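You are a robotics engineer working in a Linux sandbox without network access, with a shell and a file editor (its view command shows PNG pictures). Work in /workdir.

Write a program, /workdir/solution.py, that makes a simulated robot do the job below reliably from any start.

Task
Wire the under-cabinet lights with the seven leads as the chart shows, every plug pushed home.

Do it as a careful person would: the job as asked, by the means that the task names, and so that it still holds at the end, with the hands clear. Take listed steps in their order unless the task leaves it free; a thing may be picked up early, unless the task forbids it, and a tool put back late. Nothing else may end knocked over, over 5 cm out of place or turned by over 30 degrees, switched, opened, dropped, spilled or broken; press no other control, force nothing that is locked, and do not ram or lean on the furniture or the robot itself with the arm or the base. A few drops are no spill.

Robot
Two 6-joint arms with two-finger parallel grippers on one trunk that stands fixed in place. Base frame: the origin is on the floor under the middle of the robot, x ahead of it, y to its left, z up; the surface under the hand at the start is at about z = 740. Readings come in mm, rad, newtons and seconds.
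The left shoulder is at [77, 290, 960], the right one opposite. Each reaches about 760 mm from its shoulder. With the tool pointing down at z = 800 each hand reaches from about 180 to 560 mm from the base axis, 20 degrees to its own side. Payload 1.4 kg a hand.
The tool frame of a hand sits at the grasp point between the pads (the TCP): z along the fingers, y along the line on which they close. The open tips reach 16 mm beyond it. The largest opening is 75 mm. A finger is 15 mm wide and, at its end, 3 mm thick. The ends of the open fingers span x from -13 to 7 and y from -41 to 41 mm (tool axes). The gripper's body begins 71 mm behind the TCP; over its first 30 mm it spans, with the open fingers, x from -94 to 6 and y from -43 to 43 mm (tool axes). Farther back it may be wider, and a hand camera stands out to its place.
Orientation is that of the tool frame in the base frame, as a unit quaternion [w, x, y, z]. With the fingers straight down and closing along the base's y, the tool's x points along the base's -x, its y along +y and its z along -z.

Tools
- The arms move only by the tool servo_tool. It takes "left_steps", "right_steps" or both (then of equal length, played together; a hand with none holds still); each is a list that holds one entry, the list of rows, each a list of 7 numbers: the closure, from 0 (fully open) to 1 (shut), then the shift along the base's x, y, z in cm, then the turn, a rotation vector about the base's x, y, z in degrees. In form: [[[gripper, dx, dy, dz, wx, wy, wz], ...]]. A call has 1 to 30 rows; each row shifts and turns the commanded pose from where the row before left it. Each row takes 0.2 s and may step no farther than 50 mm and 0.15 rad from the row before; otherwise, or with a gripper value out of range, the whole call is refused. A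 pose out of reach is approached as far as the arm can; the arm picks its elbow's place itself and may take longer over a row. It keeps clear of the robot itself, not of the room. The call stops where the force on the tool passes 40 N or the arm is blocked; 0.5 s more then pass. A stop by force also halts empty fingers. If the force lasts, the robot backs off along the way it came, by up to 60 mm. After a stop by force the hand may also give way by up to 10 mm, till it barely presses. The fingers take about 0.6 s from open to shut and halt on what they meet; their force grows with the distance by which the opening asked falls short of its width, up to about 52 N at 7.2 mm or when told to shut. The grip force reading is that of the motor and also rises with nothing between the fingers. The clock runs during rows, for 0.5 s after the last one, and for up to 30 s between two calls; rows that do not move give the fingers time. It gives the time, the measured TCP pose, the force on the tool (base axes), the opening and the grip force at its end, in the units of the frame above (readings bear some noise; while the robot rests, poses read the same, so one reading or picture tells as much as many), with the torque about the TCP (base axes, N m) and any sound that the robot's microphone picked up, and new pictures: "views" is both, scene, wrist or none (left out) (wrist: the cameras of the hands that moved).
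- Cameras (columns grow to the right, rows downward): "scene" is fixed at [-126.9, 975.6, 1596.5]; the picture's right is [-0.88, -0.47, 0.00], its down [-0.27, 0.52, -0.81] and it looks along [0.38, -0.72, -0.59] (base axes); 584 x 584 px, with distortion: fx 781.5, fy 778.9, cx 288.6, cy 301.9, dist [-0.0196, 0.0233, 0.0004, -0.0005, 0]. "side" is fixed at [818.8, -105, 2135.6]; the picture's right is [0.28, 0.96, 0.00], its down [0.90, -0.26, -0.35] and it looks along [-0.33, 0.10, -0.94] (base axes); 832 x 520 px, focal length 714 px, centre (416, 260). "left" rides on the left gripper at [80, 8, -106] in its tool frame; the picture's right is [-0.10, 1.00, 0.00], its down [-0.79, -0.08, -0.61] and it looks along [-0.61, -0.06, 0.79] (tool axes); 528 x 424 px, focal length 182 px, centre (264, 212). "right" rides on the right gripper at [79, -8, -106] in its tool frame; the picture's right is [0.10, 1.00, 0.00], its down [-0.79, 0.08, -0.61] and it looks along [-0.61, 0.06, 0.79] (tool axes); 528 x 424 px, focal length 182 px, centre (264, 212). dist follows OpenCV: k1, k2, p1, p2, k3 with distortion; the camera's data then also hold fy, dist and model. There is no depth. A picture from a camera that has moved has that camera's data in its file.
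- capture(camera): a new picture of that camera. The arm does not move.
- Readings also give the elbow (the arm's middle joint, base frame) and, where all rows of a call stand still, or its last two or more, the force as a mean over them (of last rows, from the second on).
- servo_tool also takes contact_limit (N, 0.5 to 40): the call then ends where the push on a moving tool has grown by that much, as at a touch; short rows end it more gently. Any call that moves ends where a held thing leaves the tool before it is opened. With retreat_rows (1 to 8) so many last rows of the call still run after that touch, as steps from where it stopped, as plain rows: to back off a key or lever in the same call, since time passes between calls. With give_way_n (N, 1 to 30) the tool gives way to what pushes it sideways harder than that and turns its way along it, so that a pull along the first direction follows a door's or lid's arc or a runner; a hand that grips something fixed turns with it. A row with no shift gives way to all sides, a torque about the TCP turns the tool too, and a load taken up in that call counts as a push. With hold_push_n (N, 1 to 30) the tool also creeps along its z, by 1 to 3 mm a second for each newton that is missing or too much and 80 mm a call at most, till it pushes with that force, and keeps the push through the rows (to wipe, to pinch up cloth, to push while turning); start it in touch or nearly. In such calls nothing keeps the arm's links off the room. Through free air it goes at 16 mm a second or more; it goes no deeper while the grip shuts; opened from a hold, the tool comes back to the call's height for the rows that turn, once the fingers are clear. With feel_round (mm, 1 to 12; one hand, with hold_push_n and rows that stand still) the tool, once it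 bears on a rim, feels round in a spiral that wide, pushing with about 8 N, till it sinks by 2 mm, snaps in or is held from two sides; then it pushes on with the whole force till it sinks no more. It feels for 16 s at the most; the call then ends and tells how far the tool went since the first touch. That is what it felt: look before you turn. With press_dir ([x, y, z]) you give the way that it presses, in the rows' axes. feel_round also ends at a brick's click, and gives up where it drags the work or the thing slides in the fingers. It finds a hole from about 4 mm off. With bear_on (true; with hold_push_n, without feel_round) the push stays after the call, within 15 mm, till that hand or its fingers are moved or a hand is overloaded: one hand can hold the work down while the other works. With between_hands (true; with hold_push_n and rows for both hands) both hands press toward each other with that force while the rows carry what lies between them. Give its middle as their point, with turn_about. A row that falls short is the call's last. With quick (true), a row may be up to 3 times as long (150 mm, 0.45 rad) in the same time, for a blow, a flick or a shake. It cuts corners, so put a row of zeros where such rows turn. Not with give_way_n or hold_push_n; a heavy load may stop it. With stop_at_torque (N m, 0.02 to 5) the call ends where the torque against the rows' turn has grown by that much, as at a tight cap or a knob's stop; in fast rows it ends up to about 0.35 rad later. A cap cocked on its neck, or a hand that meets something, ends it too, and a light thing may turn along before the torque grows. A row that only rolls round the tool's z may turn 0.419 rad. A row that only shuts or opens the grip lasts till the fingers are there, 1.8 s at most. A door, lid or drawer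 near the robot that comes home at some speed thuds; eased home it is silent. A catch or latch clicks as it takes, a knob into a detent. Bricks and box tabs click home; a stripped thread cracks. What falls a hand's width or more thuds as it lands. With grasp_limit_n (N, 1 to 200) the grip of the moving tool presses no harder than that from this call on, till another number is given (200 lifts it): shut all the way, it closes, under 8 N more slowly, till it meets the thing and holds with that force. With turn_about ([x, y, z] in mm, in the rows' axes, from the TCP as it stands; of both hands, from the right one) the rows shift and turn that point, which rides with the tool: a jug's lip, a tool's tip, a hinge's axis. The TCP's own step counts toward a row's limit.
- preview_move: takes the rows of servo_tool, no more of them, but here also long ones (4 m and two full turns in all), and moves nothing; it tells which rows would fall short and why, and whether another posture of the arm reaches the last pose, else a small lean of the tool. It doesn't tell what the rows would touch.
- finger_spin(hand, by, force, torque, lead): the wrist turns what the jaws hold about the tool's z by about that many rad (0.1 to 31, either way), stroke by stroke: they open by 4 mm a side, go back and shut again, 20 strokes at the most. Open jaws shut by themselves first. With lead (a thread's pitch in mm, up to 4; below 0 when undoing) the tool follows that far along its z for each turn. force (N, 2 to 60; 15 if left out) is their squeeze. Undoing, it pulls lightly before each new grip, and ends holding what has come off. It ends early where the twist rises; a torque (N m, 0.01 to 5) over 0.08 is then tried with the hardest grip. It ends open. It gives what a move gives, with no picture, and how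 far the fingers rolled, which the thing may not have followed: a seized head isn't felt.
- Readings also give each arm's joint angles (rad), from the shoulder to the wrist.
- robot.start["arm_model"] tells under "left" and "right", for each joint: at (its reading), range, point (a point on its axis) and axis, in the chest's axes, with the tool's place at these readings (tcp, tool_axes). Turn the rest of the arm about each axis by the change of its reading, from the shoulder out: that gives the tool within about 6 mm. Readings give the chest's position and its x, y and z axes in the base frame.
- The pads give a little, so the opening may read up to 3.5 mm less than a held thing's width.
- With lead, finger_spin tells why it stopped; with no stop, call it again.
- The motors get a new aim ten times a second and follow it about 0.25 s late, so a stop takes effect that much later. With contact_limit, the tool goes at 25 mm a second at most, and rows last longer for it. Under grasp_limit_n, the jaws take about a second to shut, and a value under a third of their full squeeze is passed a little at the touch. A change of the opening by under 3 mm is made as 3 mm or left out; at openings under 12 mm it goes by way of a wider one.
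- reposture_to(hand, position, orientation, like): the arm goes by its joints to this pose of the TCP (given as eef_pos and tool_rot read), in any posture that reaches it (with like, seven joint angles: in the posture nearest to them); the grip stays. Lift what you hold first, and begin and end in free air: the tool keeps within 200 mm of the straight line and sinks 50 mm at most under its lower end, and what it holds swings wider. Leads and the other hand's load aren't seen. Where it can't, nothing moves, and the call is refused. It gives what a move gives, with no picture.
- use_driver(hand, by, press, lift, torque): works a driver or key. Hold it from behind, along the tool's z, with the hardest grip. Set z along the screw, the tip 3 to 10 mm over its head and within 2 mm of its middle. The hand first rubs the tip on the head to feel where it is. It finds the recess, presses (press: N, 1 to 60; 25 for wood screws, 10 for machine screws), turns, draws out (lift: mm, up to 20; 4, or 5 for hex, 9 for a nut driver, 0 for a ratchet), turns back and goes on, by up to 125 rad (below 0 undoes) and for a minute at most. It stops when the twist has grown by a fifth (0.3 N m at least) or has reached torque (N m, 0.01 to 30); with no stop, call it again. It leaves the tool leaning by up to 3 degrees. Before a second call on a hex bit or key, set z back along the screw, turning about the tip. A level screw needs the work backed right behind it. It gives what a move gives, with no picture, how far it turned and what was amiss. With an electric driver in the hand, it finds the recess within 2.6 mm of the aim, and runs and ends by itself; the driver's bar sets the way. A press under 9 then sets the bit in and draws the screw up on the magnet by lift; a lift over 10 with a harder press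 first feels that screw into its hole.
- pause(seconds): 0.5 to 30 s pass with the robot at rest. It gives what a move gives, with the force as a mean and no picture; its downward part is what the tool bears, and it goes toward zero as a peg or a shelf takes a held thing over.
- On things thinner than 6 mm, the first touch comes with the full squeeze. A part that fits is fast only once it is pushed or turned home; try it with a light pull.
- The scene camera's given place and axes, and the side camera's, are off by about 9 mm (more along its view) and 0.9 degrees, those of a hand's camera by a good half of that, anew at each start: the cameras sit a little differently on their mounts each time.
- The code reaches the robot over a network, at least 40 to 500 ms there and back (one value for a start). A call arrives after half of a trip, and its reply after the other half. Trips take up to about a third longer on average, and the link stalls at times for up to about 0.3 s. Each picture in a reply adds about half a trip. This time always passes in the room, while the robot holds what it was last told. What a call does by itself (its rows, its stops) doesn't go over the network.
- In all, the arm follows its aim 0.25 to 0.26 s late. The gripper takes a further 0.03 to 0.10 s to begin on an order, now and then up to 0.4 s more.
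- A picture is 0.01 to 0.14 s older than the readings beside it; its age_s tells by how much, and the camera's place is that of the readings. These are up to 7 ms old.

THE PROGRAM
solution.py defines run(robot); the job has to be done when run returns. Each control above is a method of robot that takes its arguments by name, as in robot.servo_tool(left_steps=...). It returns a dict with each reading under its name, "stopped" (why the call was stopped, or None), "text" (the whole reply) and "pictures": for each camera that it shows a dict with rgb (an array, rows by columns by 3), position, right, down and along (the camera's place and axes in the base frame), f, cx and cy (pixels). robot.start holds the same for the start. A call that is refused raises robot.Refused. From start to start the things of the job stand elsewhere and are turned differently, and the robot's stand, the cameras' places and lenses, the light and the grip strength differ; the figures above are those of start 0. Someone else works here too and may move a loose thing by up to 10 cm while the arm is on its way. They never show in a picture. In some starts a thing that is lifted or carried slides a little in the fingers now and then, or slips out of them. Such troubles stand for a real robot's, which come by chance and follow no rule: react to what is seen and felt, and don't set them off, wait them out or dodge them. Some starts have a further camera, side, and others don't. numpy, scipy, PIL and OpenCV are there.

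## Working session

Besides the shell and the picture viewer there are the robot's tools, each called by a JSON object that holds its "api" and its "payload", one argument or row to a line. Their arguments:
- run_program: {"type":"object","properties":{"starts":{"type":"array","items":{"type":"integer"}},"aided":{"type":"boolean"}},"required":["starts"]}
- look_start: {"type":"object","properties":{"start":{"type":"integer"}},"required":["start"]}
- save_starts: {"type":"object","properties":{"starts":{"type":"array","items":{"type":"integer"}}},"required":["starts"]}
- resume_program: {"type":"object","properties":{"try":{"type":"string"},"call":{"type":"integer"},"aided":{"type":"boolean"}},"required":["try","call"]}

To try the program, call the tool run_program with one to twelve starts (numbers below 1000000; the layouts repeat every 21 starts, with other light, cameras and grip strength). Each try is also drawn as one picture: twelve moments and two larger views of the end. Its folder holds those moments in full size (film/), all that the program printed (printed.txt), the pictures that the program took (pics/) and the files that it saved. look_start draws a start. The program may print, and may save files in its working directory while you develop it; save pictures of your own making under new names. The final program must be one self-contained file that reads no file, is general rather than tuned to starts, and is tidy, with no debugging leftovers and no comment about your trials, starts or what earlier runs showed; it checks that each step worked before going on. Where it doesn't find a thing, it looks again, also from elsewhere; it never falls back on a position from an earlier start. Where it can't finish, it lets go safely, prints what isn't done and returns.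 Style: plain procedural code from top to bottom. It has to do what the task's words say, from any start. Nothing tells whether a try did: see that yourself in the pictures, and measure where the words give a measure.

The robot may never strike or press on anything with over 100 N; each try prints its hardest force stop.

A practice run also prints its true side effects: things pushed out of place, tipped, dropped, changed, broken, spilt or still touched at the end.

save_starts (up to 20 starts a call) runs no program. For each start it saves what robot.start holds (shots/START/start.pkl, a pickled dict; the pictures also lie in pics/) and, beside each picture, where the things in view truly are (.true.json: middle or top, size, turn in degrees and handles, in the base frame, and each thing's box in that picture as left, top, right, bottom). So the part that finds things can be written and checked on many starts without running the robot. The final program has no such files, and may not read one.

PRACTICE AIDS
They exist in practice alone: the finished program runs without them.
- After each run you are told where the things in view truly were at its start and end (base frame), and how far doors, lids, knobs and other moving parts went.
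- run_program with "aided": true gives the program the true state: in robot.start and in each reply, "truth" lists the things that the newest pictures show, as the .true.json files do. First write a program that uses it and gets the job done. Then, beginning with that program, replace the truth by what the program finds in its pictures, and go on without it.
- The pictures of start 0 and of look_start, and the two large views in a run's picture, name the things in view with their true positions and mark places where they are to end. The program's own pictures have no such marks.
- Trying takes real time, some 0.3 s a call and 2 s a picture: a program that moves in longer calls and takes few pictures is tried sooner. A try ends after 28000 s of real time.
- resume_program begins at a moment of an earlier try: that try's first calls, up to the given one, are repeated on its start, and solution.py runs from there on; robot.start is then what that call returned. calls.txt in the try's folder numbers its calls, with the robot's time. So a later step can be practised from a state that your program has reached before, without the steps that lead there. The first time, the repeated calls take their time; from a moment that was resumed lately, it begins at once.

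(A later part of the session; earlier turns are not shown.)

```bash
cd /workdir; cat src/e_handling.py
```

```text
# ---------------------------------------------------------------- looking over the table

def find_batten(robot):
    """Looks at the batten from several poses, which also tells how each arm's readings err."""
    views = {hand: [] for hand in HANDS}
    poses = [(380, 130, 900, 0, 10), (330, 300, 900, 0, -5), (400, 400, 860, 15, 25), (400, 200, 850, -20, 35),
             (330, 330, 930, -30, 0), (360, 160, 880, -10, 15), (380, 260, 860, 20, 20), (300, 200, 900, 0, 20)]
    for x, y, z, yaw, tilt in poses * 2:
        reply = play(robot, {hand: [hand_pose([x, SIDE[hand] * y, z], SIDE[hand] * yaw, tilt)] for hand in HANDS},
                     rest=1, pictures=True)
        for hand in HANDS:
            views[hand].append(view_from(robot, hand, reply))
            (place_view if ARM[hand]["sightings"] else first_sighting)(views[hand][-1])
        if all(len(ARM[hand]["sightings"]) >= 5 for hand in HANDS):
            if all([measure_fingertips(hand, views[hand]) for hand in HANDS]):
                return True
    return False


def viewpoint(hand, place, tilt):
    """A fingertip pose that puts the camera at or near this place, with this tilt or as little more as it takes."""
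    inward = unit(np.r_[(from_base(hand, [60, 300 * SIDE[hand], 0]) - place)[:2], 0])
    for back in range(0, 200, 25):
        for more in range(0, 11 - tilt, 10):
            target = hand_pose([0, 0, 0], 0, tilt + more)
            target[:3, 3] = place + back * inward - (target @ inverse(ARM[hand]["tips"]))[:3, 3]
            if reading_for(hand, target)[2]:
                return target
    return parking(hand)


def survey(robot, turn):
    """Pictures of the whole table from both hands; each turn takes them from slightly other places."""
    middle = from_base("left", [400, 0, 740])[1]
    rows = {"left": np.linspace(460, middle + 10, 7), "right": np.linspace(middle - 10, -555, 7)}
    stray = np.random.default_rng(turn).uniform(-15, 15, (7, 2))
    order = range(7)
    if sum(abs(tips(hand)[1, 3] - rows[hand][0]) - abs(tips(hand)[1, 3] - rows[hand][-1]) for hand in HANDS) > 0:
        order = reversed(order)
    views = []
    for hand in HANDS:
        set_gap(hand, 13)
    for index in order:
        x, tilt = ((-125, -10), (-225, -20), (-140, 0))[(index + turn) % 3]
        places = {hand: np.r_[stray[index] + [x, rows[hand][index]], 220] for hand in HANDS}
        reply = travel(robot, {hand: viewpoint(hand, places[hand], tilt) for hand in HANDS}, rest=1, pictures=True)
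        views += [look(robot, hand, reply) for hand in HANDS]
    return [view for view in views if not view["doubtful"]]


# ---------------------------------------------------------------- taking a plug up and laying it down

ON_TABLE = np.diag(np.r_[2, 2, 0.5, 0.03, 0.02, 0.07] ** 2)
IN_HAND = np.r_[1.2, 0.5, 1.2, 0.01, 0.04, 0.015]


def grip_pose(plug, grip):
    """Where the fingertips go to take this plug."""
    place = carry_points(plug, [grip["shift"], 0, 0])
    return hand_pose(place + [0, 0, grip["height"] - BODY[2]], yaw_of(plug[:3, 0]) + grip["flip"], grip["tilt"])


def holds_plug(hand):
    return 11.5 < ARM[hand]["gap"] < 14.6


def let_go(robot, hand, gap=26):
    """Opens the fingers where they are and lifts them clear."""
    set_gap(hand, gap)
    play(robot, {hand: [ARM[hand]["tool"]]}, rest=1)
    now = tips(hand)
    move(robot, hand, shifted(now @ pose([0, 0, -12]), z=max(25, CLEAR_HEIGHT - 10 - now[2, 3])))


def hover(robot, hand, target, gap, **options):
    """Brings the open hand above this pose, and the other one out of its way."""
    other = HANDS[hand == "left"]
    set_gap(hand, gap)
    return travel(robot, {hand: shifted(target, z=32), other: parking(other)}, rest=1, **options)


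def close_at(robot, hand, target):
    """Goes down to this pose and shuts the fingers there."""
    move(robot, hand, shifted(target, z=16))
    settle(robot, hand, shifted(target, z=13), 2.0)
    play(robot, {hand: [nudged(ARM[hand]["aim"], offset(target, tips(hand)))]}, pace=8)
    settle(robot, hand, target, 1.2)
    set_gap(hand, 0)
    play(robot, {hand: [ARM[hand]["aim"]]}, rest=2)


def take_up(robot, hand, plug, grip):
    """Grips a lying plug and notes its pose in the fingertips' frame; tells whether it is held."""
    reply = hover(robot, hand, grip_pose(plug["pose"], grip), grip["gap"], pictures=True)
    lying, share = fit_plug([look(robot, hand, reply)], plug["pose"], ON_TABLE, plug["colour"], (4, 3, 2, 2))
    if not reply["arrived"] or share < 0.3:
        return False
    close_at(robot, hand, grip_pose(lying, grip))
    if not holds_plug(hand):
        let_go(robot, hand, max(grip["gap"], ARM[hand]["gap"] + 6))
        return False
    held = inverse(tips(hand)) @ lying
    axis = unit(held[:3, 0] * [1, 0, 1])
    across = np.array([0, np.sign(held[1, 1]), 0])
    ARM[hand]["held"] = pose(held[:3, 3] * [1, 0, 1], np.c_[axis, across, np.cross(axis, across)])
    return True


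def hand_for(hand, plug):
    """Where the fingertips are when the plug that they hold is at this pose."""
    return plug @ inverse(ARM[hand]["held"])


def lay_down(robot, hand, place):
    """Lays the held plug on the table at this pose, coming in pin first so that its cable trails."""
    target = hand_for(hand, place)
    if travel(robot, {hand: shifted(target, *(-30 * place[:2, 0]), 30)}, 60, pace=25)["arrived"]:
        move(robot, hand, shifted(target, z=8), shifted(target, z=-1), pace=15)


def within_reach(hand, place, yaw, tilt):
    """The fingertips at this place, with this tilt or as little more as it takes; None if none reaches it."""
    poses = (hand_pose(place, yaw, more) for more in np.arange(tilt, 91, 10))
    return next((target for target in poses if reading_for(hand, target)[2]), None)


def laying_path(hand, colour, tilt, landing, goal):
    """Fingertip poses that let a hanging lead down with its free plug at the landing, and then go on toward the goal."""
    high, x, y = CABLE_LENGTH[colour] + 95, landing[0] + 50, landing[1]
    stages = [((x, y, high), 45), ((x, y, high - 55), 35), ((x - 30, y, high - 150), 15),
              ((x - 30, (y + goal[1]) / 2, 180), 0), (((x - 30 + goal[0]) / 2, goal[1], 120), -15)]
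    path = [within_reach(hand, place, 0, tilt + more) for place, more in stages]
    return None if any(stage is None for stage in path) else path


def lift_out(robot, hand, path):
    """Lifts the held lead till it hangs free of all others, and lays it out anew on top of them.
    Where it catches on the way up, it is let down again."""
    now = tips(hand)
    yaw, tilt = yaw_and_tilt(hand, now)
    rise = [within_reach(hand, (-130, now[1, 3], z), part * yaw, tilt + more)
            for z, part, more in ((200, 0.6, 10), (310, 0.3, 25), (path[0][2, 3], 0, 45))]
    rise = [shifted(now, z=65)] + [stage for stage in rise if stage is not None]
    if not (move(robot, hand, *rise, pace=24, contact_limit=22)["arrived"]
            and move(robot, hand, path[0], pace=24, rest=3)["arrived"]):
        travel(robot, {hand: shifted(now, z=65)}, pace=20)
        return False
    return move(robot, hand, *path[1:], pace=18)["arrived"]


def fit_held_plug(view, fingers, held, colour):
    """The plug's pose in the fingertips' frame as this view shows it; it may have swivelled between the pads."""
    fits = [(0.3, held)]
    for swivel in (0, 9, -9, 18, -18, 27, -27):
        guess = fingers @ pose([0, 0, -5], heading_axes(0, swivel)) @ pose([0, 0, 5]) @ held
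        axes = np.kron(np.eye(2), guess[:3, :3])
        seen, share = fit_plug([view], guess, axes @ np.diag(IN_HAND ** 2) @ axes.T, colour, (4, 3, 2, 2))
        fits.append((share - 0.06 * bool(swivel) - 0.002 * abs(swivel), inverse(fingers) @ seen))
    return max(fits, key=lambda fit: fit[0])[1]


def check_hold(robot, hand, colour, socket):
    """Looks at the held plug against the bare table and notes how it lies in the fingers now.
    Tells whether it can be pushed home like that."""
    targets = [hand_for(hand, pose([x, SOCKETS[socket], z], heading_axes(0, pitch)))
               for x, z, pitch in ((-115, 60, -30), (-135, 52, -20), (-150, 46, -10))]
    target = next((target for target in targets if reading_for(hand, target)[2]), targets[-1])
    reply = travel(robot, {hand: target}, 60, pace=25, rest=1, pictures=True)
    if not reply["arrived"] or not holds_plug(hand):
        return False
    view = look(robot, hand, reply)
    ARM[hand]["held"] = fit_held_plug(view, tips(hand), ARM[hand]["held"], colour)
    home = hand_for(hand, pose([SEATED_X, SOCKETS[socket], SOCKET_Z]))
    return 24 < yaw_and_tilt(hand, home)[1] < 53 and reading_for(hand, home)[2]


# ---------------------------------------------------------------- pushing a plug home

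STIFFNESS = np.array([80, 80, 80, 10, 10, 10.0])
# Where the pin is aimed, in turn: aside of the socket's middle and above it.
AIMS = [(0, 1.3), (0, 1.3), (0, 3.2), (0, 1.3), (2.2, 1.3), (-2.2, 1.3), (0, 1.3), (0, -1.2), (0, 4.8)]
MISSES = Counter()


def press(robot, hand, target, forces):
    """Pushes along x with each force in turn (N). The joints are soft, so each is told to go beyond its
    place by just as much as it yields under that force: the hand then neither tips nor climbs."""
    angles = reading_for(hand, target)[1]
    axes, points, tool = chain(hand, angles)
    yielding = np.cross(axes, carry_points(tool, [7.4, 0, 13.5]) + [0, 0, 4] - points)[:, 0] / 1000 / STIFFNESS
    return play(robot, {hand: [chain(hand, angles + force * yielding)[2] for force in forces]}, pace=45)


def swell(force):
    """Forces that rise to this one, stay about it for a moment and fall off again."""
    rise = list(np.linspace(0, force, int(np.ceil(abs(force) / 3.9)) + 1))
    return rise[1:] + [0.92 * force, force] + rise[-2::-1]


def pin_end(hand, colour, socket):
    """Where the end of the held plug's pin is, from the middle of the socket's mouth."""
    return carry_points(tips(hand) @ ARM[hand]["held"], [PIN_END[colour], 0, 0]) - [0, SOCKETS[socket], SOCKET_Z]


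def start_pin(robot, hand, colour, socket, aim):
    """Sets the pin into the mouth of the socket; tells whether the socket holds it against a light pull."""
    mouth = hand_for(hand, pose([-PIN_END[colour], SOCKETS[socket] + aim[0], SOCKET_Z + aim[1]]))
    reply = move(robot, hand, shifted(mouth, -56, 0, 5), shifted(mouth, -42), pace=12, rest=1, pictures=True)
    look(robot, hand, reply, ARM[hand]["held"])
    if not (reply["arrived"] and holds_plug(hand)):
        return False
    move(robot, hand, shifted(mouth, -24), pace=6)
    if not creep(robot, hand, [shifted(mouth, x) for x in (-16, -10, -4, 6)], pace=3.0):
        return False
    depth, *aside = pin_end(hand, colour, socket) - [0, *aim]
    if np.linalg.norm(aside) > 3.5 and depth < 0:
        return False
    press(robot, hand, shifted(mouth, 2), swell(14) + [-2.5, -2.5])
    depth, *aside = pin_end(hand, colour, socket)
    return holds_plug(hand) and (ARM[hand]["snapped"] or (depth > -3 and np.linalg.norm(aside) < 6))


def stays_in(robot, hand, home):
    """Tries the plug with a light pull."""
    before = tips(hand)[0, 3]
    press(robot, hand, home, [-2, -4, -4, -4])
    firm = holds_plug(hand) and tips(hand)[0, 3] > before - 5
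    press(robot, hand, home, [0])
    return firm


def push_home(robot, hand, home, forces):
    """Pushes harder and harder till the plug snaps in; tells whether it has."""
    for force in forces:
        if ARM[hand]["snapped"] or not holds_plug(hand):
            break
        press(robot, hand, home, swell(force))
    return ARM[hand]["snapped"]


def grip_farther_back(robot, hand, home):
    """Takes a plug that stands in its socket by its rear, so that the fingers can't meet the unit before it is home."""
    target = shifted(home, SEATED_X - 9.5 - home[0, 3])
    set_gap(hand, 22)
    play(robot, {hand: [ARM[hand]["aim"]]}, rest=1)
    settle(robot, hand, target, 1.0, 3)
    set_gap(hand, 0)
    play(robot, {hand: [ARM[hand]["aim"]]}, rest=2)
    return shifted(target, 3.5)


def plug_in(robot, hand, colour, socket):
    """Takes the held plug to its socket and pushes it home. Where that fails, the plug is clear of the socket."""
    arm, seated = ARM[hand], pose([SEATED_X, SOCKETS[socket], SOCKET_Z])
    for _ in range(3):
        if not check_hold(robot, hand, colour, socket):
            return False
        aim, arm["snapped"] = AIMS[MISSES[socket] % len(AIMS)], False
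        if start_pin(robot, hand, colour, socket, aim):
            home = shifted(hand_for(hand, seated), 0, *aim)
            if not push_home(robot, hand, home, (17, 21, 25, 27)) and stays_in(robot, hand, home):
                home = grip_farther_back(robot, hand, home)
                arm["held"] = inverse(home) @ seated
                push_home(robot, hand, home, (21, 27, 31))
            if arm["snapped"] and stays_in(robot, hand, home):
                return True
            press(robot, hand, shifted(home, -20), swell(-14))
        MISSES[socket] += 1
        if not holds_plug(hand):
            return False
        move(robot, hand, shifted(tips(hand), -25, 0, 20))
    return False
```

```bash
cd /workdir; cat src/f_plan.py
```

```text
# ---------------------------------------------------------------- how to take a plug, and where to lay it

TILTS = (35, 40, 30, 45)
LEAST_ROOM = -2.5
FAILED_GRIPS = []
DETOURS = Counter()


def cable_points(path):
    return np.linspace(path[:-1], path[1:], 3, endpoint=False).reshape(-1, 3)


def obstacles(leads, plugs):
    """Balls (x, y, z, radius) that stand for these leads' cables and these plugs, seated ones with a margin."""
    balls, along = [np.zeros((0, 4))], np.arange(-22, 23, 2.0)
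    for points in [cable_points(lead["path"]) for lead in leads if lead["path"] is not None]:
        balls.append(np.c_[points, np.full(len(points), 2.0)])
    for plug in plugs:
        radii = np.where(np.abs(along) < 8, 7.5, 3.5) + 4 * bool(plug["socket"])
        balls.append(np.c_[carry_points(plug["pose"], np.outer(along, [1, 0, 0])), radii])
    return np.vstack(balls)


def without(things, *these):
    return [thing for thing in things if not any(thing is this for this in these)]


def clearance(balls, place):
    """How free the table is round this place, from 0 to 45; plugs and raised cables count from farther off."""
    apart = np.linalg.norm(balls[:, :2] - place[:2], axis=1)
    return np.min(np.where(balls[:, 2] + balls[:, 3] > 9, apart, 25 + apart), initial=45)


def room_for(plug, grip, balls):
    """By how much the fingers miss what lies round the plug (mm; below 0 where they'd meet or pinch it)."""
    target = grip_pose(plug, grip)
    along, across, up = ((balls[:, :3] - target[:3, 3]) @ heading_axes(yaw_of(plug[:3, 0]) + grip["flip"])).T
    radius, above = balls[:, 3], np.maximum(up, 0)
    behind = -along - 2 - above * np.tan(np.radians(grip["tilt"]))
    ahead = along - 6 - above * np.tan(np.radians(48 - grip["tilt"]))
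    beside = np.abs(across) - grip["gap"] / 2 - 3 - 0.3 * above
    return np.min(np.max([behind, ahead, beside, -up], 0) - radius, initial=4.0)


def best_grip(plug, balls, tilt, flip=0, shifts=(-5, -7, -3)):
    """The grip at this tilt that leaves the fingers most room. It lies toward the plug's rear,
    since the fingers would otherwise meet the unit before the plug is home."""
    balls = balls[np.linalg.norm(balls[:, :2] - plug[:2, 3], axis=1) < 70]
    grips = [{"tilt": tilt, "flip": flip, "shift": shift, "height": height, "gap": gap}
             for shift in shifts for height in (3, 6.5) for gap in (27, 21)]
    for grip in grips:
        grip["room"] = room_for(plug, grip, balls)
        grip["worth"] = grip["room"] - 0.4 * abs(grip["shift"] - shifts[0]) - 0.45 * (grip["height"] - 3) \
            - 0.15 * (27 - grip["gap"])
    return max(grips, key=lambda grip: grip["worth"])


def direct_way(plug, socket, balls):
    """A hand and a grip with which a plug at this pose goes straight to the socket; None if there is none."""
    for hand in sorted(HANDS, key=lambda hand: SIDE[hand] * (from_base(hand, [500, 0, 740])[1] - SOCKETS[socket])):
        for tilt in TILTS:
            if reading_for(hand, hand_pose([0, SOCKETS[socket], SOCKET_Z - 4], 0, tilt))[2]:
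                grip = best_grip(plug, balls, tilt)
                if grip["room"] > LEAST_ROOM and reachable(hand, grip_pose(plug, grip)):
                    return hand, grip
    return None


def any_ways(plug, balls):
    """All hands and grips that take a plug at this pose, the best first."""
    ways = []
    for tilt, flip in ((35, 0), (20, 0), (0, 0), (0, 180), (20, 180), (35, 180)):
        grip = best_grip(plug, balls, tilt, flip, (-2, 2, -6, 6))
        ways += [(hand, grip) for hand in HANDS if grip["room"] > LEAST_ROOM and reachable(hand, grip_pose(plug, grip))]
    return sorted(ways, key=lambda way: -min(way[1]["room"], 1))


def handy(place, socket, spread):
    """Whether a plug goes straight to the socket from here, even if it lies turned by this much."""
    return all(direct_way(place @ pose(axes=heading_axes(turn)), socket, np.zeros((0, 4))) for turn in (spread, -spread))


def resting_place(job, ways, balls):
    """One of these ways, and a free place where it can lay the plug down, to go to its socket from there.
    A plug that its cable keeps turning away is laid turned the other way."""
    plug, partner, aim, places = job["plug"], job["partner"], SOCKETS[job["socket"]], []
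    against = -np.sign(yaw_of(plug["pose"][:3, 0])) * 25 * (DETOURS[job["socket"]] % 3)
    for x in (-85, -110, -135, -160):
        for y in np.arange(min(plug["pose"][1, 3], aim) - 100, max(plug["pose"][1, 3], aim) + 100, 20):
            for yaw in (0, 25, -25, 50, -50):
                place = pose([x, y, BODY[2]], heading_axes(yaw))
                if not job["tethered"] or span(place, partner["pose"]) < CABLE_LENGTH[plug["colour"]] - 60:
                    cost = 0.02 * abs(y - aim) + 0.02 * abs(x + 110) + 0.06 * abs(yaw - against)
                    places.append((cost - 0.5 * clearance(balls, place[:3, 3]), place))
    for _, place in sorted(places, key=lambda entry: entry[0]):
        way = next((way for way in ways if reachable(way[0], grip_pose(place, way[1]))), None)
        if way and handy(place, job["socket"], 20):
            return way, place
    return None, None


def landing_for(job, way, goal, balls):
    """Where to let down the free plug of a lead that is carried to this goal, and the hand's path for that."""
    aim, options = SOCKETS[job["other socket"]], []
    for x in (-115, -140, -165):
        for aside in np.r_[30:151:15, -30:-151:-15]:
            landing = pose([x, goal[1] + aside, BODY[2]], heading_axes(np.sign(aside) * 45))
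            cost = 0.04 * abs(landing[1, 3] - aim) + 0.15 * abs(abs(aside) - 70) - 0.05 * x - clearance(balls, landing[:3, 3])
            options.append((cost + 25 * (aside * (aim - SOCKETS[job["socket"]]) < 0), landing))
    options.sort(key=lambda option: option[0])
    for choosy in (True, False):
        for _, landing in options[:12] if choosy else options:
            path = laying_path(way[0], job["plug"]["colour"], way[1]["tilt"], landing[:2, 3], goal)
            if path and (not choosy or handy(landing, job["other socket"], 15)):
                return landing, path
    return None, None


def siding_for(hand, colour, tilt, balls):
    """A free place beyond the last socket on this hand's side, where a lead is out of the way of all joins.
    Gives the poses for its two plugs and the hand's path, or None."""
    first = 450 if hand == "left" else -500
    for beyond in (0, 30, 60):
        for near, far in ((0, 75), (75, 0)):
            place = pose([-100, first + SIDE[hand] * (beyond + near), BODY[2]])
            landing = pose([-115, first + SIDE[hand] * (beyond + far), BODY[2]], heading_axes(SIDE[hand] * 0.6 * (far - near)))
            if min(clearance(balls, at[:3, 3]) for at in (place, landing)) > 40:
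                path = laying_path(hand, colour, tilt, landing[:2, 3], place[:2, 3])
                if path and reachable(hand, hand_pose(place[:3, 3], 0, tilt)):
                    return place, landing, path
    return None


# ---------------------------------------------------------------- what to do next

def failures_at(plug):
    return sum(np.linalg.norm(place - plug["pose"][:3, 3]) < 15 for place in FAILED_GRIPS)


def under_loop(join, plug):
    """How likely it is that the loop of this join, once it is made, lies on this plug."""
    left, right, (x, y, _) = SOCKETS[join[1]], SOCKETS[join[2]], plug["pose"][:3, 3]
    depth = 38 + (CABLE_LENGTH[join[0]] - 0.6 * (left - right)) / 2.1
    return ramp(y, right - 40, right - 10) * ramp(-y, -left - 40, -left - 10) * ramp(x, -depth - 50, -depth - 10)


def lies_ready(scene, lead, partner, socket, other):
    """Whether one plug of this lead gets to the socket without dragging the other or passing it, which would
    coil the cable, and without hooking a finished lead."""
    finished = [done for done in scene["leads"] if all(plug["socket"] for plug in done["plugs"])]
    if lead["path"] is None or (partner["pose"][1, 3] - SOCKETS[socket]) * np.sign(SOCKETS[other] - SOCKETS[socket]) < 0:
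        return False
    own, loops = obstacles([lead], lead["plugs"]), obstacles(finished, [])
    apart = np.min(np.linalg.norm(own[::2, None, :2] - loops[None, ::2, :2], axis=2), initial=np.inf)
    return apart > 6 and span(partner["pose"], pose([SEATED_X, SOCKETS[socket], SOCKET_Z])) < CABLE_LENGTH[lead["colour"]] - 130


def half_done():
    """For each join with one plug in: the socket that has it and the one that waits."""
    return [(first, second) for join in JOINS for first, second in (join[1:], join[:0:-1])
            if first in TAKEN and second not in TAKEN]


def finishing_jobs(scene):
    """The free plugs of leads whose other plug is in, as far as the cables between them can be told for sure."""
    jobs, waiting = [], dict(half_done())
    for lead in scene["leads"]:
        sure = lead["margin"] > 8 and (lead["cost"] < 80 or scene["complete"][lead["colour"]])
        for plug, partner in (lead["plugs"], lead["plugs"][::-1]):
            if sure and partner["socket"] in waiting:
                jobs.append({"plug": plug, "partner": partner, "lead": lead, "socket": waiting[partner["socket"]],
                             "tethered": True, "lift": False, "burden": 0.0})
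    return jobs


def loose_leads(scene):
    """The leads with no plug in, from left to right; a plug whose partner doesn't show stands for a lead."""
    leads = [lead for lead in scene["leads"] if not any(plug["socket"] for plug in lead["plugs"])]
    single = without(scene["plugs"], *[plug for lead in scene["leads"] for plug in lead["plugs"]])
    leads += [{"colour": plug["colour"], "plugs": [plug, plug], "path": None} for plug in single if not plug["socket"]]
    return sorted(leads, key=lambda lead: -sum(plug["pose"][1, 3] for plug in lead["plugs"]))


def opening_jobs(scene, colour):
    """The plugs of this colour that could begin a join. Leads go to the joins in the order in which they lie."""
    jobs, loose = [], loose_leads(scene)
    joins = [join for join in JOINS if join[0] == colour and join[1] not in TAKEN]
    made = [join for join in JOINS if join[1] in TAKEN]
    leads = [lead for lead in loose if lead["colour"] == colour]
    for rank, lead in enumerate(leads if joins else ()):
        plugs = sorted(lead["plugs"], key=lambda plug: -plug["pose"][1, 3])
        ways = {join: SOCKETS[join[1]] + SOCKETS[join[2]] - sum(plug["pose"][1, 3] for plug in plugs) for join in joins}
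        join = joins[rank] if len(leads) == len(joins) else min(joins, key=lambda join: abs(ways[join]))
        cover = [(max(under_loop(join, plug) for plug in other["plugs"]), other) for other in without(loose, lead)]
        burial = sum(share * (2.5 if other["colour"] == "black" else 5) for share, other in cover)
        for end, side in ((0, 0), (1, 1), (0, 1), (1, 0)):
            plug, partner, socket, other = plugs[end], plugs[1 - end], join[1 + side], join[2 - side]
            lift = end != side or not lies_ready(scene, lead, partner, socket, other)
            burden = burial + 3 * (lead["path"] is None) + 0.6 * lift + 0.3 * (end != side)
            burden += 0.4 * ((ways[join] > 0) == bool(side)) + 1.0 * (not handy(plug["pose"], socket, 0))
            burden += 1.5 * max([under_loop(done, plug) for done in made], default=0)
            jobs.append({"plug": plug, "partner": partner, "lead": lead, "socket": socket, "other socket": other,
                         "tethered": False, "lift": lift, "burden": burden,
                         "buries": [other for share, other in cover if share > 0.4]})
    return jobs


def ranked(scene, jobs):
    """These jobs, the most promising first."""
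    for job in jobs:
        job["balls"] = obstacles(scene["leads"], without(scene["plugs"], job["plug"]))
        job["others"] = obstacles(without(scene["leads"], job["lead"]), without(scene["plugs"], job["plug"], job["partner"]))
        room = best_grip(job["plug"]["pose"], job["balls"], TILTS[0])["room"]
        job["burden"] += 2 * ramp(-room, -2, 2) + 2 * failures_at(job["plug"])
    return sorted(jobs, key=lambda job: job["burden"])


def open_jobs(scene):
    """What could be done now. A lead that is begun is finished before the next, and the leads
    that a join would bury are set aside before it."""
    if half_done():
        return ranked(scene, finishing_jobs(scene))
    jobs = []
    for job in ranked(scene, [job for colour in COLOURS for job in opening_jobs(scene, colour)]):
        jobs += ranked(scene, [{"plug": plug, "partner": partner, "lead": lead, "socket": None, "burden": 0.0}
                               for lead in job["buries"] if DETOURS["aside"] < 5
                               for plug, partner in (lead["plugs"], lead["plugs"][::-1])])
        jobs.append(job)
    return jobs


def set_aside(robot, job):
    """Lays a lead beyond the end of the batten; False if there is no way to begin."""
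    plug = job["plug"]
    for hand, grip in any_ways(plug["pose"], job["balls"]):
        siding = not grip["flip"] and siding_for(hand, plug["colour"], grip["tilt"], job["others"])
        if siding:
            if take_up(robot, hand, plug, grip):
                DETOURS["aside"] += 1
                if lift_out(robot, hand, siding[2]):
                    plug["pose"], job["partner"]["pose"] = siding[:2]
                if holds_plug(hand):
                    lay_down(robot, hand, plug["pose"])
                let_go(robot, hand)
            else:
                FAILED_GRIPS.append(plug["pose"][:3, 3])
            return True
    return False


def work_on(robot, job):
    """Plugs one plug in, or brings it to where that can be done; False if there is no way to begin."""
    plug, socket = job["plug"], job["socket"]
    if failures_at(plug) >= 2:
        return False
    if socket is None:
        return set_aside(robot, job)
    way, place = direct_way(plug["pose"], socket, job["balls"]), None
    if way is None:
        way, place = resting_place(job, any_ways(plug["pose"], job["balls"]), job["others" if job["lift"] else "balls"])
    if way is None:
        return False
    hand, grip = way
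    if not take_up(robot, hand, plug, grip):
        FAILED_GRIPS.append(plug["pose"][:3, 3])
        return True
    if job["lift"] and not grip["flip"]:
        landing, path = landing_for(job, way, (-85, SOCKETS[socket]) if place is None else place[:2, 3], job["others"])
        if path and lift_out(robot, hand, path):
            job["partner"]["pose"] = landing
            job["balls"] = np.vstack([job["others"], obstacles([], [job["partner"]])])
        elif path:
            FAILED_GRIPS.extend([plug["pose"][:3, 3]] * 2)
            place = plug["pose"]
    if place is None and plug_in(robot, hand, plug["colour"], socket):
        TAKEN[socket] = plug["colour"]
        plug.update(seated_plug(socket))
    elif holds_plug(hand):
        if place is None:
            place = resting_place(job, [way], job["balls"])[1]
        else:
            DETOURS[socket] += 1
        plug["pose"] = plug["pose"] if place is None else place
        lay_down(robot, hand, plug["pose"])
    let_go(robot, hand)
    return True


def cable_grips(scene, plug):
    """Places to take this plug's cable, the best first: how far along it, the hand and the fingertips' pose.
    They lie near the plug, or near the far end if the plug is seated."""
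    whole, tethered = CABLE_LENGTH[plug["colour"]], bool(plug["socket"])
    first, last = (int(length / STRIDE) for length in ((whole - 150, whole - 55) if tethered else (45, 150)))
    path = path_to(search_cable(cable_costs(scene["volume"], plug["colour"]), plug["pose"], last + 1), 0)
    balls = obstacles(scene["leads"], scene["plugs"])
    own = np.linalg.norm(balls[:, None, :2] - cable_points(path)[:, :2], axis=2).min(1) < 3.5
    balls, options = balls[~own | (balls[:, 3] > 2)], []
    for index in range(first, last + 1):
        run = (path[index + 1] - path[index - 1]) * (1 if tethered else -1)
        spot = {"pose": pose(path[index], heading_axes(yaw_of(run)))}
        for tilt, flip in ((15, 0), (0, 0), (0, 180), (15, 180)) if path[index, 0] > TABLE_EDGE + 10 else ():
            grip = {"tilt": tilt, "flip": flip, "shift": 0, "height": 5, "gap": 20}
            worth = room_for(spot["pose"], grip, balls) - 0.15 * abs(index - (last - 5 if tethered else first + 5))
            worth -= 0.01 * flip + 4 * failures_at(spot) + 0.2 * path[index, 2]
            worth -= 3 * (not tethered) * max([under_loop(join, spot) for join in JOINS if join[1] in TAKEN], default=0)
            options += [(worth, index * STRIDE, hand, grip_pose(spot["pose"], grip)) for hand in HANDS]
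    return [option[1:] for option in sorted(options, key=lambda option: -option[0])], balls


def draw_out(robot, scene, plug):
    """Takes this plug's cable by a free stretch, to bring a plug that can't be seen or gripped into the open.
    A loose lead is set aside; else the cable is drawn toward the table's edge. False if there is no way to begin."""
    grips, balls = cable_grips(scene, plug)
    sidings = {hand: not plug["socket"] and siding_for(hand, plug["colour"], 15, balls) for hand in HANDS}
    for length, hand, target in grips:
        middle, reach = (plug["pose"][1, 3], length - 20) if plug["socket"] else (target[1, 3], 230)
        yaw, ends = yaw_and_tilt(hand, target)[0], []
        for y in sorted(middle + np.arange(-80, 81, 20), key=lambda y: 0.03 * abs(y - target[1, 3]) - clearance(balls, [-120, y])):
            x = max(-38 - np.sqrt(reach ** 2 - (y - middle) ** 2), -245)
            ends.append([hand_pose([x + 125, y, 70], yaw / 2, 10), hand_pose([x, y, 14], yaw / 2, 10)])
        stages = reachable(hand, target) and next((end for end in ends if all(reachable(hand, at) for at in end)), None)
        if stages:
            FAILED_GRIPS.append(target[:3, 3])
            if hover(robot, hand, target, 20)["arrived"]:
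                close_at(robot, hand, target)
                if 1 < ARM[hand]["gap"] < 6 and not sidings[hand]:
                    move(robot, hand, shifted(target, z=55), *stages, pace=18, contact_limit=22)
                elif 1 < ARM[hand]["gap"] < 6:
                    place, _, path = sidings[hand]
                    lift_out(robot, hand, path + [hand_pose([-190, place[1, 3], 14], 0, 0)])
                let_go(robot, hand)
            return True
    return False


def wire_up(robot, leads=()):
    """Looks over the table and does the next job, till all plugs are in or nothing helps any more."""
    views, idle = [], 0
    for turn in range(70):
        views = survey(robot, turn) + (views[:14] if idle else [])
        scene = read_scene(views, leads)
        leads = scene["leads"]
        if len(TAKEN) == 2 * len(JOINS) or idle > 4:
            return
        jobs = open_jobs(scene)
        stuck = [seated_plug(socket) for socket, _ in half_done()] or [job["plug"] for job in jobs]
        busy = any(work_on(robot, job) for job in jobs) or (idle and any(draw_out(robot, scene, plug) for plug in stuck))
        idle = 0 if busy else idle + 1


def run(robot):
    set_up_arms(robot.start)
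    for record in (TAKEN, MISSES, FAILED_GRIPS, DETOURS):
        record.clear()
    if not find_batten(robot):
        print("Not done: the batten with the lights wasn't found; no lead is plugged in.")
        return
    wire_up(robot)
    travel(robot, {hand: parking(hand) for hand in HANDS})
    for colour, first, second in JOINS:
        if first not in TAKEN or second not in TAKEN:
            print(f"Not done: the {colour} lead from {first} to {second}.")
```

```bash
cd /workdir; cat src/d_leads.py
```

```text
# ---------------------------------------------------------------- the leads, as seen from several places

COLOURS = ("white", "blue", "black")
TABLE_EDGE = -300.0
TABLE_ENDS = (-740.0, 630.0)
CELL = 1.5
GRID_ORIGIN = np.array([-375.0, -690.0])
GRID_SHAPE = (252, 860)
LEVELS = np.array([2.0, 6, 10, 14, 18, 23, 28, 33, 38, 43, 50, 58, 67])
PIXELS = np.stack(np.meshgrid(np.arange(CORNER[0] + 1.0), np.arange(CORNER[1] + 1.0)), -1)


def ramp(values, low, high):
    return np.clip((values - low) / (high - low), 0, 1)


def grown(values, size):
    return cv2.dilate(values, cv2.getStructuringElement(cv2.MORPH_ELLIPSE, (size, size)))


def above_surroundings(values, usable, span):
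    """How far values lie above the median of the usable pixels round them."""
    weight = usable[::2, ::2].astype(np.float32)
    values = values - np.median(values[usable] if usable.any() else values)
    small = values[::2, ::2]
    trend = blur(np.clip(small, -span / 3, span / 3) * weight, 8) / (blur(weight, 8) + 1e-3)
    coded = np.clip(128 + 127 / span * np.where(weight > 0, small, trend), 0, 255).astype(np.uint8)
    level = (blur(cv2.medianBlur(coded, 25), 1.5) - 127.5) * span / 127
    return values - cv2.resize(level, values.shape[::-1])


def colour_maps(view):
    """For each pixel with the table or the floor behind it: how much it looks like a white, blue and black lead."""
    if "maps" not in view:
        ground = on_level(view["camera"], PIXELS, 0.0)
        near = (view["clear"] > 0) & (np.linalg.norm(ground - view["camera"][:3, 3], axis=2) < 700)
        near &= (ground[..., 1] > TABLE_ENDS[0]) & (ground[..., 1] < TABLE_ENDS[1])
        table = near & (ground[..., 0] > TABLE_EDGE + 2.5) & (ground[..., 0] < -1)
        floor = near & (ground[..., 0] < TABLE_EDGE - 2.5)
        logs = np.log(view["image"] + 4)
        cool, bright = logs[..., 2] - 0.5 * logs[..., 0] - 0.5 * logs[..., 1], logs.mean(2)
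        ridge = cv2.morphologyEx(bright, cv2.MORPH_TOPHAT, np.ones((7, 7), np.uint8))
        pale = ramp(ridge, 0.12, 0.3) * ramp(bright, 4.8, 5.05)
        dusky = ramp(cv2.morphologyEx(bright, cv2.MORPH_BLACKHAT, np.ones((7, 7), np.uint8)), 0.25, 0.6)
        cool, bright = above_surroundings(cool, table, 0.4), above_surroundings(bright, table, 1.0)
        blue = ramp(cool - 0.15 * floor, 0.3, 0.55)
        black = np.maximum(ramp(-bright, 0.5, 0.8), ramp(-bright, 0.15, 0.35) * ramp(cool, 0.03, 0.08))
        black = np.where(floor, 0.15 + 0.85 * dusky, black) * (1 - grown(blue, 5))
        other = np.maximum(grown(blue, 7), grown(black * table, 3))
        white = np.where(floor, pale, ramp(cool, 0.025, 0.11)) * (1 - other)
        view["maps"] = np.dstack([white + 0.3 * other, blue + 0.3 * black, black + 0.3 * blue]).astype(np.float32)
        view["usable"] = table | floor
    return view["maps"]


def cells_of(points):
    """Places on the table as pixels of the grid."""
    return ((np.asarray(points)[..., :2] - GRID_ORIGIN) / CELL)[..., ::-1]


def lead_volume(views):
    """For each level, cell and colour: how well the views agree on a lead there."""
    total = np.zeros((len(LEVELS), *GRID_SHAPE, 4), np.float32)
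    lens = np.array([[FOCAL, 0, CENTRE[0]], [0, FOCAL, CENTRE[1]], [0, 0, 1]])
    for view in views:
        camera, maps = view["camera"], colour_maps(view)
        ray = rays(camera, PIXELS)
        depth = camera[2, 3] / np.maximum(-ray[..., 2], 0.01)
        sharpness = np.minimum(1, (230 / depth) ** 2) * ramp(-unit(ray)[..., 2], 0.45, 0.8)
        weight = (sharpness * view["usable"]).astype(np.float32)
        layers = np.dstack([np.log(maps + 0.2) * weight[..., None], weight])
        first, last = np.clip((camera[1, 3] + np.array([-420, 420]) - GRID_ORIGIN[1]) / CELL, 0, GRID_SHAPE[1]).astype(int)
        for level, height in zip(total, LEVELS):
            plane = np.c_[[0, CELL, 0], [CELL, 0, 0], np.r_[GRID_ORIGIN + [0, first * CELL], height] - camera[:3, 3]]
            level[:, first:last] += cv2.warpPerspective(layers, lens @ camera[:3, :3].T @ plane, (last - first, GRID_SHAPE[0]),
                                                        flags=cv2.INTER_LINEAR | cv2.WARP_INVERSE_MAP)
    unseen = 0.15
    return np.exp((total[..., :3] + unseen * np.log(0.4)) / (total[..., 3:] + unseen)) - 0.2


# ---------------------------------------------------------------- plugs
# A plug's pose lies at the middle of its body, with x toward the pin.

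BODY = np.array([12.0, 7.0, 7.0])
CORE = np.array([(x, y, z) for x in (-1, 1) for y in (-1, 1) for z in (-1, 1)]) * (BODY - 2)
PIN_END = {"white": 22.0, "blue": 26.0, "black": 22.0}
TAIL = np.array([-24.0, 0, 0])
SEATED_X = -14.3
LYING = np.diag(np.r_[3, 3, 0.7, 0.04, 0.04, 0.15] ** 2)


def plug_candidates(volume, colour, count):
    """The places and headings that look most like a lying plug of this colour."""
    top = volume[2:4, ..., COLOURS.index(colour)].mean(0)
    low = volume[:3, ..., COLOURS.index(colour)].max(0)
    across, along = np.meshgrid(*[np.arange(-24, 25) * CELL] * 2)
    headings, scores, tails = np.arange(0, 180, 10), [], []
    for heading in np.radians(headings):
        x, y = along * np.cos(heading) + across * np.sin(heading), np.abs(across * np.cos(heading) - along * np.sin(heading))
        body = ramp(-np.abs(x), -12, -10) * ramp(-y, -6.5, -5)
        rim = ramp(-np.abs(x), -21, -19) * ramp(-y, -14, -12) * np.maximum(ramp(y, 8, 10), ramp(np.abs(x), 13, 15) * ramp(y, 4, 6))
        tail = -np.sign(x) * ramp(np.abs(x), 16, 25) * ramp(-np.abs(x), -36, -32) * ramp(-y, -3.5, -1.5)
        scores.append(cv2.filter2D(top, -1, body / body.sum() - 0.8 * rim / rim.sum()))
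        tails.append(2 * tail / np.abs(tail).sum())
    best, found = np.max(scores, 0), []
    padded = np.pad(low, 24)
    while len(found) < count and best.max() > 0.22:
        row, column = np.unravel_index(np.argmax(best), best.shape)
        turn = np.argmax([score[row, column] for score in scores])
        tail = np.sum(tails[turn] * padded[row:row + 49, column:column + 49])
        place = np.r_[GRID_ORIGIN + CELL * np.array([row, column]), BODY[2]]
        found.append({"colour": colour, "pose": pose(place, heading_axes(headings[turn] + 180 * (tail < 0))),
                      "score": best.max(), "tail": abs(tail), "socket": None})
        cv2.ellipse(best, (int(column), int(row)), (14, 8), 90 - int(headings[turn]), 0, 360, 0, -1)
    return found


def plug_outline(camera, plug, colour):
    """Points on the outline of the plug's body, and the outward image normals there."""
    corners = carry_points(plug, CORE)
    pixels = project(camera, corners)
    scale = FOCAL / max((plug[:3, 3] - camera[:3, 3]) @ camera[:3, 2], 1.0)
    hull = cv2.convexHull(pixels.astype(np.float32), returnPoints=False)[:, 0]
    points, normals = [np.zeros((0, 3))], [np.zeros((0, 2))]
    for first, last in zip(hull, np.roll(hull, 1)):
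        run = pixels[last] - pixels[first]
        count = min(int(np.linalg.norm(run) / 1.5), 14)
        normal = unit(run @ [[0, 1], [-1, 0]])
        normal *= np.sign(normal @ (pixels[first] - pixels.mean(0)))
        outward = camera[:3, :3] @ unit(np.r_[normal, -normal @ (pixels[first] - CENTRE) / FOCAL])
        parts = (np.arange(count)[:, None] + 0.5) / max(count, 1)
        points.append(corners[first] + parts * (corners[last] - corners[first]) + 2 * outward)
        normals.append(np.tile(normal, (count, 1)))
    points, normals = np.vstack(points), np.vstack(normals)
    ends = np.r_[np.arange(-32, -11, 2), np.arange(12, PIN_END[colour] + 1, 2)]
    apart = project(camera, points)[:, None] - project(camera, carry_points(plug, np.outer(ends, [1, 0, 0])))
    keep = (np.linalg.norm(apart, axis=2) > np.where((ends > -20) & (ends < 0), 3.8, 2.8) * scale + 1).all(1)
    return points[keep], normals[keep]


def match_plug(view, plug, colour, reach):
    """Outline points, their image normals, and where along these the picture has the edge; and how many were tried."""
    points, normals = plug_outline(view["camera"], plug, colour)
    pixels = project(view["camera"], points)
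    keep = in_sight(view, pixels + normals) if len(points) else np.zeros(0, bool)
    points, normals, pixels = points[keep], normals[keep], pixels[keep]
    steps = np.arange(-reach - 1, reach + 1.01, 0.5)
    colours = sample(view["image"], pixels[:, None] + steps[:, None] * normals[:, None], cv2.INTER_CUBIC)
    if colour == "white":
        profiles = np.log(np.maximum(colours, 0) + 10) @ [-0.5, -0.5, 1] / 0.012
    else:
        profiles = -colours[..., 0] / 8
    index, height = peaks(profiles[:, :-2] - profiles[:, 2:])
    found = np.sum(normals * pixels, 1) + steps[1] + 0.5 * index
    return points[height > 1], normals[height > 1], found[height > 1], len(points)


def fit_plug(views, guess, spread, colour, reaches=(3, 2, 2)):
    """The plug's pose that best fits its outline in these views and the guess, and the share that matched."""
    plug, trust = guess, np.linalg.inv(spread)
    for reach in reaches:
        matches = [(view["camera"], *match_plug(view, plug, colour, reach)) for view in views]
        for scale in (0.6 * reach, 0.35 * reach):
            weight, pull, matched = trust.copy(), trust @ offset(guess, plug), 0
            for camera, points, normals, found, _ in matches:
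                miss = found - np.sum(project(camera, points) * normals, 1)
                slope = pixel_slope(camera, points, normals)
                slope = np.c_[slope, np.cross(points - plug[:3, 3], slope)]
                weights = 1 / (1 + (miss / scale) ** 2) ** 2 / 0.6 ** 2
                weight += slope.T * weights @ slope
                pull += slope.T * weights @ miss
                matched += np.sum(np.abs(miss) < 0.8)
            before, plug = plug, nudged(plug, np.linalg.solve(weight, pull))
            matches = [(camera, carry_points(plug @ inverse(before), points), *rest) for camera, points, *rest in matches]
    return plug, matched / (3 + sum(match[-1] for match in matches))


def views_of(views, place, count=5):
    """The nearest views that show this place."""
    seen = [view for view in views if in_sight(view, project(view["camera"], place[None]))[0]]
    return sorted(seen, key=lambda view: np.linalg.norm(view["camera"][:3, 3] - place))[:count]


def find_plugs(views, volume, colour, count, others):
    """The loose plugs of one colour, which can't lie where the others do."""
    found = []
    for plug in plug_candidates(volume, colour, count + 3) if count else ():
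        plug["pose"], share = fit_plug(views_of(views, plug["pose"][:3, 3]), plug["pose"], LYING, colour)
        plug["score"] += 0.7 * share
        apart = [np.linalg.norm((plug["pose"] - other["pose"])[:3, 3]) for other in others + found]
        if plug["score"] > 0.62 and min(apart, default=np.inf) > 11:
            found.append(plug)
    return sorted(found, key=lambda plug: -plug["score"])[:count]


# ---------------------------------------------------------------- cables

CABLE_LENGTH = {"white": 329.0, "blue": 346.0, "black": 346.0}
UNTRACED = 110.0
STRIDE = 6.0
BENDS = np.radians([-34, -22, -13, -6, 0, 6, 13, 22, 34])


def first_of_each(keys, most=1):
    """The indices of the first few entries for each key, in their order."""
    order = np.argsort(keys, kind="stable")
    starts = np.flatnonzero(np.r_[True, np.diff(keys[order]) != 0])
    rank = np.arange(len(keys)) - np.repeat(starts, np.diff(np.r_[starts, len(keys)]))
    return np.sort(order[rank < most])


def search_cable(costs, start, count):
    """Follows a cable from a plug's tail, many ways at once. For each stride: the points reached, the cheapest
    first, and for each of them the index of the point before, the heading, the cost and the length so far."""
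    place, axis = carry_points(start, TAIL)[None, :2], start[:3, 0]
    level = np.argmin(np.abs(LEVELS - carry_points(start, TAIL)[2]))[None]
    heading, bend, cost, length = np.array([np.arctan2(-axis[1], -axis[0])]), np.zeros(1), np.zeros(1), np.zeros(1)
    trail = [(np.c_[place, LEVELS[level]], [0], heading, cost, length)]
    for _ in range(count):
        parent, turn, climb = (part.ravel() for part in np.meshgrid(np.arange(len(cost)), BENDS, (-1, 0, 1), indexing="ij"))
        before, level = level[parent], np.clip(level[parent] + climb, 0, len(LEVELS) - 1)
        heading = heading[parent] + turn
        stride = STRIDE * np.c_[np.cos(heading), np.sin(heading)]
        place = place[parent] + stride
        cost = cost[parent] + (turn / 0.36) ** 2 + ((turn - bend[parent]) / 0.24) ** 2 + 0.3 * np.abs(climb)
        for at, height in ((place - stride / 2, np.minimum(before, level)), (place, level)):
            cell = np.clip(np.rint((at - GRID_ORIGIN) / CELL).astype(int), 0, np.array(GRID_SHAPE) - 1)
            cost += costs[height, cell[:, 0], cell[:, 1]] / 2
        keep = np.flatnonzero(cost < cost.min() + 22)
        keep = keep[np.argsort(cost[keep])]
        spot = np.floor(place[keep] / 3) @ [1, 1000]
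        keep = keep[first_of_each((spot * 40 + np.floor(heading[keep] % (2 * np.pi) / 0.2)) * 16 + level[keep])]
        keep = keep[first_of_each(np.floor(place[keep] / 9) @ [1, 1000], 14)][:500]
        length = length[parent[keep]] + np.hypot(STRIDE, 0.7 * (LEVELS[level[keep]] - LEVELS[before[keep]]))
        place, level, heading, bend, cost = place[keep], level[keep], heading[keep], turn[keep], cost[keep]
        trail.append((np.c_[place, LEVELS[level]], parent[keep], heading, cost, length))
    return trail


def path_to(trail, index):
    """The way that leads to this point of the trail's last stride."""
    path = []
    for points, parents, *_ in reversed(trail):
        path.append(points[index])
        index = parents[index]
    return np.array(path[::-1])


def follow_cable(costs, whole, start, ends):
    """The cost and path of the best way for a cable of this length from one plug to each of the ends."""
    trail, ways = search_cable(costs, start, int(1.1 * whole / STRIDE) - 1), []
    for end in ends:
        best = (np.inf, 0, 0)
        for step in range(int(0.7 * whole / STRIDE) + 1, len(trail)):
            points, _, heading, cost, length = trail[step]
            along, across, up = ((points - carry_points(end, TAIL)) @ end[:3, :3]).T
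            askew = wrap(np.degrees(heading) - yaw_of(end[:3, 0]))
            total = cost + (np.maximum(np.abs(along) - 3, 0) ** 2 + across ** 2) / 8 + (up / 6) ** 2 + (askew / 20) ** 2
            total += np.minimum(((length - along - whole) / 9) ** 2, 40)
            best = min(best, (total.min(), step, np.argmin(total)))
        ways.append((best[0], path_to(trail[:best[1] + 1], best[2])))
    return ways


def cable_costs(volume, colour):
    """What it costs to lead a cable of this colour through each cell."""
    likeness = np.clip(volume[..., COLOURS.index(colour)], 0, 0.75)
    return np.log(0.85 / (0.1 + likeness)) + 0.004 * LEVELS[:, None, None].astype(np.float32)


def best_pairs(costs, left):
    """The pairing of these ends that costs least, and its cost; one may be left over."""
    if len(left) < 2:
        return 0.0, []
    options = [best_pairs(costs, left[1:])] if len(left) % 2 else []
    for other in left[1:]:
        cost, pairs = best_pairs(costs, [end for end in left[1:] if end != other])
        options.append((cost + costs[left[0], other], [(left[0], other)] + pairs))
    return min(options)


def span(plug, other):
    """The distance between the tails of two plugs at these poses."""
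    return np.linalg.norm(carry_points(plug, TAIL) - carry_points(other, TAIL))


def closeness(plug, other):
    return np.exp(-np.sum((plug["pose"][:3, 3] - other["pose"][:3, 3]) ** 2) / 25 ** 2)


def pair_up(costs, colour, plugs, earlier):
    """Sorts plugs into leads by the cables between them, leaning a little to the pairs that were seen earlier."""
    ends = [(index, plug["pose"], 0.0) for index, plug in enumerate(plugs)]
    ends += [(index, plug["pose"] @ pose(axes=heading_axes(180)), 5 + 60 * plug["tail"])
             for index, plug in enumerate(plugs) if plug["tail"] < 0.25]
    traced = {}
    for first, start, doubt in ends:
        ways = follow_cable(costs, CABLE_LENGTH[colour], start, [end[1] for end in ends])
        for (second, end, more), (cost, path) in zip(ends, ways):
            if cost + doubt + more < traced.get(frozenset((first, second)), [UNTRACED])[0]:
                traced[frozenset((first, second))] = (cost + doubt + more, path, {first: start, second: end})
    table = np.zeros((len(plugs), len(plugs)))
    for (first, second), _ in np.ndenumerate(table):
        one, other = plugs[first], plugs[second]
        apart = span(one["pose"], other["pose"])
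        table[first, second] = traced.get(frozenset((first, second)), [UNTRACED + apart / 30])[0]
        table[first, second] += 500 * (apart > CABLE_LENGTH[colour] + 10 or bool(one["socket"] and other["socket"]))
        table[first, second] -= 20 * sum(closeness(one, lead["plugs"][way]) * closeness(other, lead["plugs"][1 - way])
                                         for lead in earlier if lead["colour"] == colour for way in (0, 1))
    total, pairs = best_pairs(table, list(range(len(plugs))))
    leads = []
    for pair in pairs:
        cost, path, poses = traced.get(frozenset(pair), (UNTRACED, None, {}))
        for index in poses:
            plugs[index]["pose"] = poses[index]
        barred = table.copy()
        barred[pair] += 1000
        leads.append({"colour": colour, "plugs": [plugs[index] for index in pair], "path": path, "cost": cost,
                      "margin": best_pairs(barred, list(range(len(plugs))))[0] - total})
    return leads


def seated_plug(socket):
    return {"colour": TAKEN[socket], "pose": pose([SEATED_X, SOCKETS[socket], SOCKET_Z]), "socket": socket, "tail": 1.0}


def still_seated(volume, socket):
    """Whether a plug's tail shows before this socket."""
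    tail = np.array([[(x, SOCKETS[socket] + aside) for x in range(-46, -29, 2)] for aside in (-1.5, 0, 1.5)])
    levels = volume[np.abs(LEVELS - SOCKET_Z) < 4][..., COLOURS.index(TAKEN[socket])]
    return max(sample(level.copy(), cells_of(tail)).mean(1).max() for level in levels) > 0.1


def read_scene(views, earlier):
    """The plugs and leads that these views show. A socket that has lost its plug counts as free again."""
    volume = lead_volume(views)
    for socket in [socket for socket in TAKEN if not still_seated(volume, socket)]:
        del TAKEN[socket]
    scene = {"plugs": [], "leads": [], "complete": {}, "volume": volume}
    for colour in COLOURS:
        costs, joins = cable_costs(volume, colour), [join[1:] for join in JOINS if join[0] == colour]
        empty = sum(socket not in TAKEN for join in joins for socket in join)
        plugs = find_plugs(views, volume, colour, empty, scene["plugs"])
        scene["complete"][colour] = len(plugs) == empty
        for join in joins:
            seated = [seated_plug(socket) for socket in join if socket in TAKEN]
            if len(seated) == 2:
                cost, path = follow_cable(costs, CABLE_LENGTH[colour], seated[0]["pose"], [seated[1]["pose"]])[0]
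                scene["leads"].append({"colour": colour, "plugs": seated, "path": path if cost < UNTRACED else None,
                                       "cost": cost, "margin": np.inf})
                scene["plugs"] += seated
            else:
                plugs += seated
        scene["leads"] += pair_up(costs, colour, plugs, earlier)
        scene["plugs"] += plugs
    return scene
```

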